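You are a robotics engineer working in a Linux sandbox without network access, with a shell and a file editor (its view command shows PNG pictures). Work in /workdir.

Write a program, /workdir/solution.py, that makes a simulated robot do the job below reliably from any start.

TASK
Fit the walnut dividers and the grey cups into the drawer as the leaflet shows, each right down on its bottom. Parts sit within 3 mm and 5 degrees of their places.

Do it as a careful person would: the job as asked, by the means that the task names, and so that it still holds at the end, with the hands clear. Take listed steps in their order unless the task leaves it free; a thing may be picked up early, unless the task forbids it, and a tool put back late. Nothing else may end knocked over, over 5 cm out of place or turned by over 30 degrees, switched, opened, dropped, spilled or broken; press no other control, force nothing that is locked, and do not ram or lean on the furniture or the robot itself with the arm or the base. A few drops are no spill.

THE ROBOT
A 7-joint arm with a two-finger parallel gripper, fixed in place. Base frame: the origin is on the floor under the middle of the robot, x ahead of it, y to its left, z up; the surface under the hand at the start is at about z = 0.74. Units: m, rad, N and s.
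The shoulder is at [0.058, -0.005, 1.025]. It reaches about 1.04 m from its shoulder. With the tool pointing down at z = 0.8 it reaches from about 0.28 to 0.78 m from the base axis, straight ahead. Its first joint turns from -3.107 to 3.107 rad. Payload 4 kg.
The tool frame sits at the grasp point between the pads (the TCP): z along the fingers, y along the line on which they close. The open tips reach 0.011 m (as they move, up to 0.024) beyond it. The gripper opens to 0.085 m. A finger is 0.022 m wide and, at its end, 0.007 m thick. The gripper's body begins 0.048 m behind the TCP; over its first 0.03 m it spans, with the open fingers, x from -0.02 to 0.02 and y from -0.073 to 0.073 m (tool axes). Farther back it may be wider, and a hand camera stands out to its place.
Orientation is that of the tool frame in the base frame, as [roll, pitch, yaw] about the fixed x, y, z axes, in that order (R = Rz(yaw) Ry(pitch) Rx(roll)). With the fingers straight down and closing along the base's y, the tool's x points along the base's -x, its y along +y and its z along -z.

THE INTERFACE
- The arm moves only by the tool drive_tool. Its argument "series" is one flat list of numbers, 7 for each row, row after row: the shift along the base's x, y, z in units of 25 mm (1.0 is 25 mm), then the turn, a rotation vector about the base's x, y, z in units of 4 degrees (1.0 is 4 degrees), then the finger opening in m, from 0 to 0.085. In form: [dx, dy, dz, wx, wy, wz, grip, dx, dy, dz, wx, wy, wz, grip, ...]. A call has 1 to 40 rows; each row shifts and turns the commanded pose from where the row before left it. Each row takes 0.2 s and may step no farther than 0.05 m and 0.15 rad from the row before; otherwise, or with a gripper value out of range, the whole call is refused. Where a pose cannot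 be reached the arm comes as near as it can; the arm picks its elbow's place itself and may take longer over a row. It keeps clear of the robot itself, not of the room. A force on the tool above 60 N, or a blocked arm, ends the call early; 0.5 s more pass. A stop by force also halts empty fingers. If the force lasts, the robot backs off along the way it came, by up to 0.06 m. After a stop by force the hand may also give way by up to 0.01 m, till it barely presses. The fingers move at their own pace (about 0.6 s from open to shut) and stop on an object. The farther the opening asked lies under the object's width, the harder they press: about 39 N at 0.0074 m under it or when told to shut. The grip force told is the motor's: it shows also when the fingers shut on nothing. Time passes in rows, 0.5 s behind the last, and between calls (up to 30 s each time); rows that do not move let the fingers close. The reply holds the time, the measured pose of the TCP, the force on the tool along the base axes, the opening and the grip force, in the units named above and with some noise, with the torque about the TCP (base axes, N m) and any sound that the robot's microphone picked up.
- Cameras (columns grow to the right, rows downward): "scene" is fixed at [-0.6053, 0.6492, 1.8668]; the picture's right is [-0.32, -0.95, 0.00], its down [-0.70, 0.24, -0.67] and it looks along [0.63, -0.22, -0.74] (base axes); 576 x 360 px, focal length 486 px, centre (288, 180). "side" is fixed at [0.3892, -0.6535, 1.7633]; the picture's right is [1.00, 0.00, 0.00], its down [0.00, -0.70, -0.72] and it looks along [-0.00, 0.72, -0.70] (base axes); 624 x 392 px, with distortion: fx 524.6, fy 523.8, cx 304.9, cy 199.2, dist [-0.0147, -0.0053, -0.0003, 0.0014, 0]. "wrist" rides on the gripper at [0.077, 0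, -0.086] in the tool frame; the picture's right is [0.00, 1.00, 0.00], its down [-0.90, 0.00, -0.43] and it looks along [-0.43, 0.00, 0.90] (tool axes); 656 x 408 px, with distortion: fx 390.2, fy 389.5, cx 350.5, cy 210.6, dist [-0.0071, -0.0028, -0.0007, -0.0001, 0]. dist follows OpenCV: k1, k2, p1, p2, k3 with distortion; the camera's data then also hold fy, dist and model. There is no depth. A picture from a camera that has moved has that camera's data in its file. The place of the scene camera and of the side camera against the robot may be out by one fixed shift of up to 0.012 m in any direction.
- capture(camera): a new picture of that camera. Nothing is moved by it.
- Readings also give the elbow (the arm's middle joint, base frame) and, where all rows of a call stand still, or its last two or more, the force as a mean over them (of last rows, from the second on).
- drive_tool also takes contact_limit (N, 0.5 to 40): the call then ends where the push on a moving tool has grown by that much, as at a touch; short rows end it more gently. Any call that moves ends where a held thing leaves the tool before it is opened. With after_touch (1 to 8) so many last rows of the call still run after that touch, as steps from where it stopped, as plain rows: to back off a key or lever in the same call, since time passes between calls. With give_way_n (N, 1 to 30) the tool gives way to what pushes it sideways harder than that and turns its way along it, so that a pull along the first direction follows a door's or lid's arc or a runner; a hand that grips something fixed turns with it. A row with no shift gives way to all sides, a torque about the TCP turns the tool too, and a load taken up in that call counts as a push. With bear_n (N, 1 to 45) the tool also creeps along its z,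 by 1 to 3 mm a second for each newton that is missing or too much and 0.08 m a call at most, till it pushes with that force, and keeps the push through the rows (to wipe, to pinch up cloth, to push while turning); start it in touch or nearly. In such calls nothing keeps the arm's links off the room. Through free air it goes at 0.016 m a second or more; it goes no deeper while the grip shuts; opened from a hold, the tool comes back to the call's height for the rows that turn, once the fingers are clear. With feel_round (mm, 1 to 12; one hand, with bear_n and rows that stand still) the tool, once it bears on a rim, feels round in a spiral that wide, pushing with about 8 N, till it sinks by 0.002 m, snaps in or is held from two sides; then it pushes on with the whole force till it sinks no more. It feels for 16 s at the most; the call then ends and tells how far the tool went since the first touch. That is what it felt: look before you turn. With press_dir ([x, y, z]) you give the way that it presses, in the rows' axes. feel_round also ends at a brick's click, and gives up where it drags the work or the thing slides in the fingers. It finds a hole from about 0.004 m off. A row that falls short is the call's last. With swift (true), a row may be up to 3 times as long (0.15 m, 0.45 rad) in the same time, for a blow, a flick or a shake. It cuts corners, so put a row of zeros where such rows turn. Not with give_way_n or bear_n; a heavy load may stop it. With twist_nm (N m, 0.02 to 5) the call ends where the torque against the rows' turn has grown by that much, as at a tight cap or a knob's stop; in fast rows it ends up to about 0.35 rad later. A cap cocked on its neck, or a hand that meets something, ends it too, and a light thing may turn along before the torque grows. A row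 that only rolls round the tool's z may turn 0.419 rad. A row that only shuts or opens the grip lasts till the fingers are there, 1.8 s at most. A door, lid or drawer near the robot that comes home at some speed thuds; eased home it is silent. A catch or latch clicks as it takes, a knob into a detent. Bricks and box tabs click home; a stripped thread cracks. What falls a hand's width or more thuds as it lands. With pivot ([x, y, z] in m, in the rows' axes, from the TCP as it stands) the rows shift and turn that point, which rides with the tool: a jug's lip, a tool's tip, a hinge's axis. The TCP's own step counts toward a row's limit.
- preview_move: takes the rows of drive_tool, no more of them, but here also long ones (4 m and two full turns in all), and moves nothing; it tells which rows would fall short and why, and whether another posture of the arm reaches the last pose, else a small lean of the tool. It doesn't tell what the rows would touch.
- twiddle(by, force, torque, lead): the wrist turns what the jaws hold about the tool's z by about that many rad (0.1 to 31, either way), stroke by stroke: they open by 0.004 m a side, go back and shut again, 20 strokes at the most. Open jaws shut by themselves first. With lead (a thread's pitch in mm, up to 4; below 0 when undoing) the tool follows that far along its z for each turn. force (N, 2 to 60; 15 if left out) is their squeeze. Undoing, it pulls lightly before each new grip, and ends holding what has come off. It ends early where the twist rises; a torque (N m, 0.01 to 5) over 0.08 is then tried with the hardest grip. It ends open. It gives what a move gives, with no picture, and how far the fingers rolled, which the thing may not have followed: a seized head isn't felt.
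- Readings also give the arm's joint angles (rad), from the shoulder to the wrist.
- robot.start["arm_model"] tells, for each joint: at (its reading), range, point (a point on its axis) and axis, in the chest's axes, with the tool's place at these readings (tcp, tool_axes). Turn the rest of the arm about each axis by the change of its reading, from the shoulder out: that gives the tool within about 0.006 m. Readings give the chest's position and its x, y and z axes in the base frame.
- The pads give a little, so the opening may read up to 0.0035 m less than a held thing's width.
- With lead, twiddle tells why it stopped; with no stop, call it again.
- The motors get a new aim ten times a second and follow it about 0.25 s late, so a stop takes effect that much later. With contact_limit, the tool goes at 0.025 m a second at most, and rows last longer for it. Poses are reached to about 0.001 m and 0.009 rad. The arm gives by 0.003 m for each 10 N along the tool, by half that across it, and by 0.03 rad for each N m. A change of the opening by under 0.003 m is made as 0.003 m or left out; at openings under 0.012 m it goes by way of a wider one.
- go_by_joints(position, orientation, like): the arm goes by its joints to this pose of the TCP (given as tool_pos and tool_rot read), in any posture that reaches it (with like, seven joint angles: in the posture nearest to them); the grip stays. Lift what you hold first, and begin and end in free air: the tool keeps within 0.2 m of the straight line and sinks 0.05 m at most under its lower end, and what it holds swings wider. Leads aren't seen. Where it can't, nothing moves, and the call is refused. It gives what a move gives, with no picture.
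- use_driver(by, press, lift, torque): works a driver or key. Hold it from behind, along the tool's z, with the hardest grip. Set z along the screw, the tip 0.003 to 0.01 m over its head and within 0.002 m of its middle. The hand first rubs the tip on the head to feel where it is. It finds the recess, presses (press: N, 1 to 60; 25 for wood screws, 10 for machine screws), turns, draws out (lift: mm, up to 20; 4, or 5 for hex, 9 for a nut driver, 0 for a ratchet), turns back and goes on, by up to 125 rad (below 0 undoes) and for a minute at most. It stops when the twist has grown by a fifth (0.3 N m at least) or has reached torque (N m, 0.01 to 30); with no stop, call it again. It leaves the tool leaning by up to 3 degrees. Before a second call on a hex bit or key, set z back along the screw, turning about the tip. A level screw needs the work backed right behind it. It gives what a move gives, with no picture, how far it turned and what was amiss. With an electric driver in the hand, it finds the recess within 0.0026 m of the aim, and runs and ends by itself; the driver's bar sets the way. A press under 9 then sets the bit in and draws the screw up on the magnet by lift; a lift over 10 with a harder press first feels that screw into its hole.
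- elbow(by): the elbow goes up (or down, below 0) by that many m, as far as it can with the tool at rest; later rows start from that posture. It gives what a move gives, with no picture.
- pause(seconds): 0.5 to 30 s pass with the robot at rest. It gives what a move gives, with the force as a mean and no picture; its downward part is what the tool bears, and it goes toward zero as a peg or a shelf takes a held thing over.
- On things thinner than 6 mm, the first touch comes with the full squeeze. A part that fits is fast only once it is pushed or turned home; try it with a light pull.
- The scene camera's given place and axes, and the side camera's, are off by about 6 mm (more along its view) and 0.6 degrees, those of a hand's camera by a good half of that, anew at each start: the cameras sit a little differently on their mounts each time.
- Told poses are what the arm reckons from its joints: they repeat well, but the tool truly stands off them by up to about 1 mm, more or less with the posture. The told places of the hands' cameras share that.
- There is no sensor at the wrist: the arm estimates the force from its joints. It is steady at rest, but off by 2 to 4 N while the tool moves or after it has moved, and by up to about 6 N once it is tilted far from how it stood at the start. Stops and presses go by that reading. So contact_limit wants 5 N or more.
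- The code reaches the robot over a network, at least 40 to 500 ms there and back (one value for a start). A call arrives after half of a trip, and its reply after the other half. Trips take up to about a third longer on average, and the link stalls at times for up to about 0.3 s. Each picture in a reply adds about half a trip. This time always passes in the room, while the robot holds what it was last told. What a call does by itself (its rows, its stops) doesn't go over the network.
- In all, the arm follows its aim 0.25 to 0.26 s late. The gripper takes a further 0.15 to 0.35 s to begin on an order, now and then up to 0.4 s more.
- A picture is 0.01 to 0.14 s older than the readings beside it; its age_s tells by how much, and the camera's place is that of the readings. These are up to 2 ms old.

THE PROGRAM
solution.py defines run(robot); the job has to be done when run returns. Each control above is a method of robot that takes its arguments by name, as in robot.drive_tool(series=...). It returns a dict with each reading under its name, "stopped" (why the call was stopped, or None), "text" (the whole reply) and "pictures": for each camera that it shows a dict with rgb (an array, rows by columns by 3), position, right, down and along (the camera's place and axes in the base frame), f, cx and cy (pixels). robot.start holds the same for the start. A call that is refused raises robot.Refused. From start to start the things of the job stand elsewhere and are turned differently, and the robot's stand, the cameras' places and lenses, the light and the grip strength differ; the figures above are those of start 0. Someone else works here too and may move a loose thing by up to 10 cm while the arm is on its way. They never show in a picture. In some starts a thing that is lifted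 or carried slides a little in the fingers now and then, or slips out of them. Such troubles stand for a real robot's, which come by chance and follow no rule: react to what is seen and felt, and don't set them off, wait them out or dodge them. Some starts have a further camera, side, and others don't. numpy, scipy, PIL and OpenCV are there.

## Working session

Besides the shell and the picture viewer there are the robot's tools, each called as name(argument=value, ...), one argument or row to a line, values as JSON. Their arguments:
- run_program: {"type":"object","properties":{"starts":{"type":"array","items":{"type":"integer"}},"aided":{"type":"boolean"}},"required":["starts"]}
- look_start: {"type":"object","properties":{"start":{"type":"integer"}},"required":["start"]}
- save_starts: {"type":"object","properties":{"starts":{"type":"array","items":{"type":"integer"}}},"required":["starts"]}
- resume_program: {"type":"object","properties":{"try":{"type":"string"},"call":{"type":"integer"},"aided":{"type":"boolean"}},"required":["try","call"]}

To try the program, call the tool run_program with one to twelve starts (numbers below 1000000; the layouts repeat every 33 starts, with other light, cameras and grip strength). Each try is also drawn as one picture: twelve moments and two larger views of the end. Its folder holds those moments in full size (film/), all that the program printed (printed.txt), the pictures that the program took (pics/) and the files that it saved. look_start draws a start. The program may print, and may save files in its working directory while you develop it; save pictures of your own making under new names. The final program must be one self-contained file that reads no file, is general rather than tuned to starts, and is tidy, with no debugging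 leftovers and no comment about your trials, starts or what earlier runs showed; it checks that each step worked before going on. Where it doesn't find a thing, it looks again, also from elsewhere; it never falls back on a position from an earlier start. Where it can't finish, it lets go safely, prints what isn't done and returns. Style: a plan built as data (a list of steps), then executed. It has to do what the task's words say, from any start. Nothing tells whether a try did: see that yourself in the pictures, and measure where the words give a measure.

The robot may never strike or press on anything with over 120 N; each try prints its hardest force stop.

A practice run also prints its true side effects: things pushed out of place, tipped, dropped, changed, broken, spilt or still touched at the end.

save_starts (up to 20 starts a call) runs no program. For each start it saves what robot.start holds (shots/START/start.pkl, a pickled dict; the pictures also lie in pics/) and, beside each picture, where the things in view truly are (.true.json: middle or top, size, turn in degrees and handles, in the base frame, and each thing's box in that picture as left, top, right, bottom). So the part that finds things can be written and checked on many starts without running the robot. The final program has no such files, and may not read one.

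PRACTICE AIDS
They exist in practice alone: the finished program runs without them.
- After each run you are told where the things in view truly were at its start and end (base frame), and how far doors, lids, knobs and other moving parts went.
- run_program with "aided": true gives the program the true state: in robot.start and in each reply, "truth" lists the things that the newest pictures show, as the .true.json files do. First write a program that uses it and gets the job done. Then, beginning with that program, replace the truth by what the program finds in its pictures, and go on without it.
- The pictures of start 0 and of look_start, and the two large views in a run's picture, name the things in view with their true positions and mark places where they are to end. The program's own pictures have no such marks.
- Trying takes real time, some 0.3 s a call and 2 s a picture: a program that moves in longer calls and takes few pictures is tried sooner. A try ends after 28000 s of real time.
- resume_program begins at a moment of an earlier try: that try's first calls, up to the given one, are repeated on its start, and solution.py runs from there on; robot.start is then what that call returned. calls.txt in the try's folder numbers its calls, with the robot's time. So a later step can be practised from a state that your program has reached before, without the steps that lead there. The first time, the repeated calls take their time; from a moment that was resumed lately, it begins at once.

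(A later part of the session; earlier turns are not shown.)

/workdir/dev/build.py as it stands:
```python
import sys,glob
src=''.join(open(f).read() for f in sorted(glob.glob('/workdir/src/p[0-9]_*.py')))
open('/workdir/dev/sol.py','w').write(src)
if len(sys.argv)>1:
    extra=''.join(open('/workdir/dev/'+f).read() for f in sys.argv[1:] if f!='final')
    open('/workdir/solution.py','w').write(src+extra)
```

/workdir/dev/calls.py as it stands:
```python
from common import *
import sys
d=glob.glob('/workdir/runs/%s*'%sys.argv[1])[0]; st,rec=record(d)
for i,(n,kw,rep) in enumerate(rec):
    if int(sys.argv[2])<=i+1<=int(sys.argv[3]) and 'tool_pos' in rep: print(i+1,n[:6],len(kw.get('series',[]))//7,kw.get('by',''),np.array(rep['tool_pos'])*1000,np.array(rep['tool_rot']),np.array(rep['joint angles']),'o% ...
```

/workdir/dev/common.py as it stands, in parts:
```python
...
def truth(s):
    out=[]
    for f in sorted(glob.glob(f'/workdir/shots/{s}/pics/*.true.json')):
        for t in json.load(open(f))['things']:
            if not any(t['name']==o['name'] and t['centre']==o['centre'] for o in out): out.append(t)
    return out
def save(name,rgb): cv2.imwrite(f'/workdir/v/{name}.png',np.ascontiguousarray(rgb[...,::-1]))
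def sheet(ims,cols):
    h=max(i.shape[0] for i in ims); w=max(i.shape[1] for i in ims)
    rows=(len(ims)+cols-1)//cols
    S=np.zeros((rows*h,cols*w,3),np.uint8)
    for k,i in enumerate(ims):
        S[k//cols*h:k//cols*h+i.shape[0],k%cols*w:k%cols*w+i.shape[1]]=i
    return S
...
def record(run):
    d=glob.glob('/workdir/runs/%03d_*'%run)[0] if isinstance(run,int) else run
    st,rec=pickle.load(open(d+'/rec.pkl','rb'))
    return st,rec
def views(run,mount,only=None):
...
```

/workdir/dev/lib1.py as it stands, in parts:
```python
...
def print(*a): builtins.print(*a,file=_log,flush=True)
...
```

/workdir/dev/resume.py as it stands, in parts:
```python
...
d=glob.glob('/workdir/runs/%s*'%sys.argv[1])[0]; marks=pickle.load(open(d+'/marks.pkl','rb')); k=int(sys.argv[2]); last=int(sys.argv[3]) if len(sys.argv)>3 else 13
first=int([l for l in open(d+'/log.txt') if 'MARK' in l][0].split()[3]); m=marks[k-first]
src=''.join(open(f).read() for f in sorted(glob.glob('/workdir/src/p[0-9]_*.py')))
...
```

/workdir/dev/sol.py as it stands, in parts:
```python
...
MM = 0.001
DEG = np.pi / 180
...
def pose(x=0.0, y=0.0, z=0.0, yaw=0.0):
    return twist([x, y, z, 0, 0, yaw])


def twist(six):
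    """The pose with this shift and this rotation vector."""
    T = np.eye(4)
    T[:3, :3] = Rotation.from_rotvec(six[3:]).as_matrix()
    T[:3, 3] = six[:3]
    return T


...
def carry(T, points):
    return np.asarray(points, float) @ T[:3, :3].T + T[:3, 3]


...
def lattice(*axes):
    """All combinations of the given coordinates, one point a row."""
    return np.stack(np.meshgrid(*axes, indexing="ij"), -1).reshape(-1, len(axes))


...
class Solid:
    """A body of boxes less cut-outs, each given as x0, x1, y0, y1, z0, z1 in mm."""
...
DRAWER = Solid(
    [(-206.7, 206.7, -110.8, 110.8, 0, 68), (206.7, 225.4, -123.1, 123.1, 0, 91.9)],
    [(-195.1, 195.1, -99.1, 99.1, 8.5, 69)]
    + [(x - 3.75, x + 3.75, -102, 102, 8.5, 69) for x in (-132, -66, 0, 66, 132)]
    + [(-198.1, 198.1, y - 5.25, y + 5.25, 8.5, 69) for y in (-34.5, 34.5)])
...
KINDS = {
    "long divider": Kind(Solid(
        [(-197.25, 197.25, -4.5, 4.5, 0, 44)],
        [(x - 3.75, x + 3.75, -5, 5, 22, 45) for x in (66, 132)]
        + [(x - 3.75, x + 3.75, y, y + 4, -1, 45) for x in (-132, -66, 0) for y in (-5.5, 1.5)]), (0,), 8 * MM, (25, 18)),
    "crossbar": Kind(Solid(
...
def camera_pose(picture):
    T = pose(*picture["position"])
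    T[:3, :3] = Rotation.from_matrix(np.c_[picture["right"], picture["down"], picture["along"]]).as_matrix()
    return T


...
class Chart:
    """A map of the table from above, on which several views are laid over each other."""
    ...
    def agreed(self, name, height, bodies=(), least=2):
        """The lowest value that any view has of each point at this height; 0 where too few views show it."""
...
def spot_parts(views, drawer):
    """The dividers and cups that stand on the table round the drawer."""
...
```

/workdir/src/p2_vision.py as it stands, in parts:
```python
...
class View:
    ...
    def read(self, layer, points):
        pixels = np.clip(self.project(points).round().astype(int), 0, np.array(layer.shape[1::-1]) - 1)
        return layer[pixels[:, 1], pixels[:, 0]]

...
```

run_program(
  starts=[16,23,7,3,12,26],
  aided=true,
)

```text
start 16: the program ran to its end; ended at 297 s after 149 calls; force stops 0; side effects: none; picture: runs/028_start16/film.png
truly, at the start (base frame, m): long divider middle [0.464, 0.538, 0.77], turned -52.0 degrees; long divider middle [0.495, 0.562, 0.77], turned -52.0 degrees; notched crossbar middle [0.152, 0.69, 0.77], turned -38.0 degrees; notched crossbar middle [0.185, 0.664, 0.77], turned -38.0 degrees; short divider middle [0.513, 0.183, 0.77], turned -47.0 degrees; short divider middle [0.544, 0.15, 0.77], turned -47.0 degrees; short divider middle [0.574, 0.117, 0.77], turned -47.0 degrees; short divider middle [0.658, 0.271, 0.77], turned -67.0 degrees; short divider middle [0.676, 0.23, 0.77], turned -67.0 degrees; short divider middle [0.693, 0.188, 0.77], turned -67.0 degrees; square cup middle [-0.011, 0.813, 0.769], turned 36.0 degrees; square cup middle [0.086, 0.725, 0.769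], turned -46.0 degrees; square cup middle [0.256, 0.851, 0.769], turned -172.0 degrees
truly, at the end (base frame, m): long divider middle [0.338, 0.407, 0.783], turned -44.0 degrees; long divider middle [0.496, 0.562, 0.77], turned -52.0 degrees; notched crossbar middle [0.156, 0.688, 0.77], turned -39.0 degrees; notched crossbar middle [0.188, 0.659, 0.77], turned -39.0 degrees; short divider middle [0.423, 0.269, 0.779], turned -134.0 degrees; short divider middle [0.544, 0.15, 0.77], turned -47.0 degrees; short divider middle [0.574, 0.117, 0.77], turned -47.0 degrees; short divider middle [0.656, 0.271, 0.77], turned -66.0 degrees; short divider middle [0.676, 0.231, 0.77], turned -67.0 degrees; short divider middle [0.693, 0.189, 0.77], turned -67.0 degrees; square cup middle [-0.011, 0.813, 0.769], turned 36.0 degrees; square cup middle [0.042, 0.764, 0.768], turned 26.0 degrees; square cup middle [0.256, 0.851, 0.769], turned -172.0 degrees; wide slotted block middle [0.544, 0.15, 0.751], turned -47.0 degrees; wide slotted block middle [0.676, 0.231, 0.751], turned -67.0 degrees; grooved drawer middle [0.332, 0.396, 0.786], turned -45.0 degrees

start 23: the program ran to its end; ended at 200 s after 115 calls; force stops 0; side effects: tidy cup0 on the floor; picture: runs/028_start23/film.png
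truly, at the start (base frame, m): long divider middle [0.385, 0.575, 0.77], turned -47.0 degrees; long divider middle [0.415, 0.603, 0.77], turned -47.0 degrees; notched crossbar middle [0.106, 0.638, 0.77], turned -27.0 degrees; notched crossbar middle [0.143, 0.619, 0.77], turned -27.0 degrees; short divider middle [0.506, 0.202, 0.77], turned -54.0 degrees; short divider middle [0.533, 0.166, 0.77], turned -54.0 degrees; short divider middle [0.559, 0.129, 0.77], turned -54.0 degrees; short divider middle [0.602, 0.294, 0.77], turned -30.0 degrees; short divider middle [0.641, 0.272, 0.77], turned -30.0 degrees; short divider middle [0.68, 0.249, 0.77], turned -30.0 degrees; square cup middle [-0.06, 0.6, 0.769], turned -63.0 degrees; square cup middle [-0.1, 0.717, 0.769], turned 107.0 degrees; square cup middle [0.223, 0.803, 0.769], turned 54.0 degrees; narrow slotted block middle [0.124, 0.628, 0.751], turned -27.0 degrees
truly, at the end (base frame, m): long divider middle [0.368, 0.542, 0.758], turned -45.0 degrees; long divider middle [0.415, 0.603, 0.77], turned -46.0 degrees; notched crossbar middle [0.105, 0.638, 0.77], turned -27.0 degrees; notched crossbar middle [0.198, 0.616, 0.766], turned 45.0 degrees; short divider middle [0.507, 0.202, 0.77], turned -54.0 degrees; short divider middle [0.377, 0.372, 0.752], turned -52.0 degrees; short divider middle [0.559, 0.129, 0.77], turned -54.0 degrees; short divider middle [0.602, 0.294, 0.77], turned -30.0 degrees; short divider middle [0.641, 0.272, 0.77], turned -30.0 degrees; short divider middle [0.68, 0.249, 0.77], turned -30.0 degrees; square cup middle [-0.291, 1.265, 0.028], turned -62.0 degrees; square cup middle [-0.1, 0.717, 0.769], turned 107.0 degrees; square cup middle [0.223, 0.803, 0.769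], turned 54.0 degrees; narrow slotted block middle [0.124, 0.628, 0.751], turned -27.0 degrees
Traceback (most recent call last):
  File "solution.py", line 1218, in run
    try: _run(_Recorder(robot))
         ~~~~^^^^^^^^^^^^^^^^^^
  File "solution.py", line 1272, in _run
    job.arm.look_from(job.arm.viewpoint(carry(job.drawer, [x, y, 0.03]), 0.34, like))
    ~~~~~~~~~~~~~~~~~^^^^^^^^^^^^^^^^^^^^^^^^^^^^^^^^^^^^^^^^^^^^^^^^^^^^^^^^^^^^^^^^
  File "solution.py", line 684, in look_from
    self.travel(target, CARRY)
    ~~~~~~~~~~~^^^^^^^^^^^^^^^
  File "solution.py", line 671, in travel
    self.glide(poses + [target])
    ~~~~~~~~~~^^^^^^^^^^^^^^^^^^
  File "solution.py", line 623, in glide
    raise Trouble(f"the arm was stopped on its way: {self.stopped}")
<run_path>.Trouble: the arm was stopped on its way: row 1 (row 1: the arm would meet the robot's body; short by 0.005 m and 0.052 rad)

start 7: the program ran to its end; ended at 239 s after 132 calls; force stops 0; side effects: none; picture: runs/028_start7/film.png
truly, at the start (base frame, m): long divider middle [0.641, -0.159, 0.77], turned -91.0 degrees; long divider middle [0.681, -0.16, 0.77], turned -91.0 degrees; notched crossbar middle [0.564, 0.181, 0.77], turned -105.0 degrees; notched crossbar middle [0.553, 0.141, 0.77], turned -105.0 degrees; short divider middle [0.376, -0.423, 0.77], turned -76.0 degrees; short divider middle [0.387, -0.466, 0.77], turned -76.0 degrees; short divider middle [0.398, -0.51, 0.77], turned -76.0 degrees; short divider middle [0.661, -0.461, 0.77], turned -116.0 degrees; short divider middle [0.642, -0.501, 0.77], turned -116.0 degrees; short divider middle [0.623, -0.542, 0.77], turned -116.0 degrees; square cup middle [0.372, 0.19, 0.769], turned 117.0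 degrees; square cup middle [0.45, 0.29, 0.769], turned 104.0 degrees; square cup middle [0.685, 0.299, 0.769], turned 89.0 degrees; grooved drawer middle [0.465, -0.155, 0.786], turned -90.0 degrees; long slotted block middle [0.661, -0.16, 0.751], turned -1.0 degrees; narrow slotted block middle [0.559, 0.161, 0.751], turned -105.0 degrees
truly, at the end (base frame, m): long divider middle [0.5, -0.145, 0.771], turned -90.0 degrees; long divider middle [0.681, -0.16, 0.77], turned -91.0 degrees; notched crossbar middle [0.564, 0.181, 0.77], turned -105.0 degrees; notched crossbar middle [0.552, 0.141, 0.77], turned -105.0 degrees; short divider middle [0.376, -0.422, 0.77], turned -75.0 degrees; short divider middle [0.436, -0.268, 0.752], turned -73.0 degrees; short divider middle [0.398, -0.51, 0.77], turned -76.0 degrees; short divider middle [0.66, -0.459, 0.77], turned -116.0 degrees; short divider middle [0.642, -0.501, 0.77], turned -116.0 degrees; short divider middle [0.623, -0.542, 0.77], turned -116.0 degrees; square cup middle [0.342, 0.174, 0.769], turned 101.0 degrees; square cup middle [0.45, 0.29, 0.769], turned 104.0 degrees; square cup middle [0.685, 0.299, 0.769], turned 89.0 degrees; wide slotted block middle [0.387, -0.466, 0.751], turned -75.0 degrees; grooved drawer middle [0.465, -0.155, 0.786], turned -90.0 degrees

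start 3: the program ran to its end; ended at 278 s after 143 calls; force stops 0; side effects: none; picture: runs/028_start3/film.png
truly, at the start (base frame, m): long divider middle [0.394, 0.583, 0.77], turned -35.0 degrees; long divider middle [0.416, 0.616, 0.77], turned -35.0 degrees; notched crossbar middle [0.083, 0.649, 0.77], turned -51.0 degrees; notched crossbar middle [0.109, 0.616, 0.77], turned -51.0 degrees; short divider middle [0.414, 0.174, 0.77], turned -6.0 degrees; short divider middle [0.459, 0.17, 0.77], turned -6.0 degrees; short divider middle [0.504, 0.165, 0.77], turned -6.0 degrees; short divider middle [0.643, 0.348, 0.77], turned -63.0 degrees; short divider middle [0.663, 0.308, 0.77], turned -63.0 degrees; short divider middle [0.683, 0.268, 0.77], turned -63.0 degrees; square cup middle [-0.012, 0.671, 0.769], turned -47.0 degrees; square cup middle [0.051, 0.729, 0.769], turned -61.0 degrees; square cup middle [0.193, 0.829, 0.769], turned 81.0 degrees; grooved drawer middle [0.296, 0.432, 0.786], turned -45.0 degrees; wide slotted block middle [0.459, 0.17, 0.751], turned -6.0 degrees
truly, at the end (base frame, m): long divider middle [0.287, 0.46, 0.784], turned -44.0 degrees; long divider middle [0.416, 0.616, 0.77], turned -35.0 degrees; notched crossbar middle [0.083, 0.649, 0.77], turned -51.0 degrees; notched crossbar middle [0.109, 0.616, 0.77], turned -51.0 degrees; short divider middle [0.414, 0.174, 0.77], turned -5.0 degrees; short divider middle [0.458, 0.17, 0.77], turned -5.0 degrees; short divider middle [0.503, 0.166, 0.77], turned -5.0 degrees; short divider middle [0.643, 0.348, 0.77], turned -63.0 degrees; short divider middle [0.654, 0.319, 0.784], turned -63.0 degrees; short divider middle [0.684, 0.268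, 0.77], turned -63.0 degrees; square cup middle [-0.006, 0.683, 0.769], turned -63.0 degrees; square cup middle [0.051, 0.729, 0.769], turned -61.0 degrees; square cup middle [0.193, 0.829, 0.769], turned 81.0 degrees; wide slotted block middle [0.459, 0.17, 0.751], turned -5.0 degrees; grooved drawer middle [0.296, 0.432, 0.786], turned -45.0 degrees; wide slotted block middle [0.663, 0.308, 0.751], turned -63.0 degrees

start 12: the program ran to its end; ended at 265 s after 130 calls; force stops 0; side effects: none; picture: runs/028_start12/film.png
truly, at the start (base frame, m): long divider middle [0.599, 0.074, 0.77], turned -101.0 degrees; long divider middle [0.638, 0.067, 0.77], turned -101.0 degrees; notched crossbar middle [0.494, 0.34, 0.77], turned -96.0 degrees; notched crossbar middle [0.49, 0.298, 0.77], turned -96.0 degrees; short divider middle [0.416, -0.224, 0.77], turned -88.0 degrees; short divider middle [0.417, -0.269, 0.77], turned -88.0 degrees; short divider middle [0.419, -0.313, 0.77], turned -88.0 degrees; short divider middle [0.507, -0.256, 0.77], turned -56.0 degrees; short divider middle [0.532, -0.293, 0.77], turned -56.0 degrees; short divider middle [0.557, -0.33, 0.77], turned -56.0 degrees; square cup middle [0.336, 0.398, 0.769], turned -172.0 degrees; square cup middle [0.62, 0.544, 0.769], turned 0.0 degrees; square cup middle [0.457, 0.428, 0.769], turned -144.0 degrees; grooved drawer middle [0.415, 0.045, 0.786], turned -90.0 degrees; long slotted block middle [0.619, 0.071, 0.751], turned -11.0 degrees; narrow slotted block middle [0.492, 0.319, 0.751], turned -96.0 degrees
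truly, at the end (base frame, m): long divider middle [0.449, 0.055, 0.771], turned -90.0 degrees; long divider middle [0.638, 0.067, 0.77], turned -101.0 degrees; notched crossbar middle [0.494, 0.34, 0.77], turned -97.0 degrees; notched crossbar middle [0.481, 0.155, 0.804], turned 0.0 degrees; short divider middle [0.417, -0.223, 0.77], turned -88.0 degrees; short divider middle [0.417, -0.269, 0.77], turned -88.0 degrees; short divider middle [0.419, -0.314, 0.77], turned -88.0 degrees; short divider middle [0.505, -0.201, 0.743], turned -171.0 degrees; short divider middle [0.532, -0.293, 0.77], turned -56.0 degrees; short divider middle [0.557, -0.331, 0.77], turned -56.0 degrees; square cup middle [0.357, 0.175, 0.777], turned -139.0 degrees; square cup middle [0.62, 0.544, 0.769], turned 0.0 degrees; square cup middle [0.457, 0.428, 0.769], turned -144.0 degrees; wide slotted block middle [0.417, -0.269, 0.751], turned -88.0 degrees; wide slotted block middle [0.532, -0.293, 0.751], turned -56.0 degrees; grooved drawer middle [0.415, 0.045, 0.786], turned -90.0 degrees

start 26: the program ran to its end; ended at 223 s after 135 calls; force stops 0; side effects: none; picture: runs/028_start26/film.png
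truly, at the start (base frame, m): long divider middle [0.581, 0.078, 0.77], turned -95.0 degrees; long divider middle [0.621, 0.075, 0.77], turned -95.0 degrees; notched crossbar middle [0.429, 0.353, 0.77], turned -89.0 degrees; notched crossbar middle [0.43, 0.311, 0.77], turned -89.0 degrees; short divider middle [0.295, -0.271, 0.77], turned -67.0 degrees; short divider middle [0.313, -0.312, 0.77], turned -67.0 degrees; short divider middle [0.331, -0.354, 0.77], turned -67.0 degrees; short divider middle [0.578, -0.228, 0.77], turned -93.0 degrees; short divider middle [0.576, -0.273, 0.77], turned -93.0 degrees; short divider middle [0.574, -0.318, 0.77], turned -93.0 degrees; square cup middle [0.479, 0.436, 0.769], turned -7.0 degrees; square cup middle [0.574, 0.571, 0.769], turned 164.0 degrees; square cup middle [0.605, 0.375, 0.769], turned -143.0 degrees; grooved drawer middle [0.415, 0.045, 0.786], turned -90.0 degrees; wide slotted block middle [0.576, -0.273, 0.751], turned -93.0 degrees; long slotted block middle [0.601, 0.077, 0.751], turned -5.0 degrees
truly, at the end (base frame, m): long divider middle [0.506, 0.062, 0.8], turned -94.0 degrees; long divider middle [0.62, 0.075, 0.77], turned -95.0 degrees; notched crossbar middle [0.429, 0.353, 0.77], turned -89.0 degrees; notched crossbar middle [0.468, 0.157, 0.808], turned 10.0 degrees; short divider middle [0.295, -0.27, 0.77], turned -67.0 degrees; short divider middle [0.313, -0.312, 0.77], turned -67.0 degrees; short divider middle [0.33, -0.353, 0.77], turned -67.0 degrees; short divider middle [0.554, -0.024, 0.755], turned -99.0 degrees; short divider middle [0.576, -0.273, 0.77], turned -93.0 degrees; short divider middle [0.574, -0.318, 0.77], turned -93.0 degrees; square cup middle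 [0.479, 0.436, 0.769], turned -7.0 degrees; square cup middle [0.574, 0.571, 0.769], turned 164.0 degrees; square cup middle [0.601, 0.351, 0.769], turned -144.0 degrees; wide slotted block middle [0.313, -0.312, 0.751], turned -67.0 degrees; wide slotted block middle [0.576, -0.273, 0.751], turned -93.0 degrees
```

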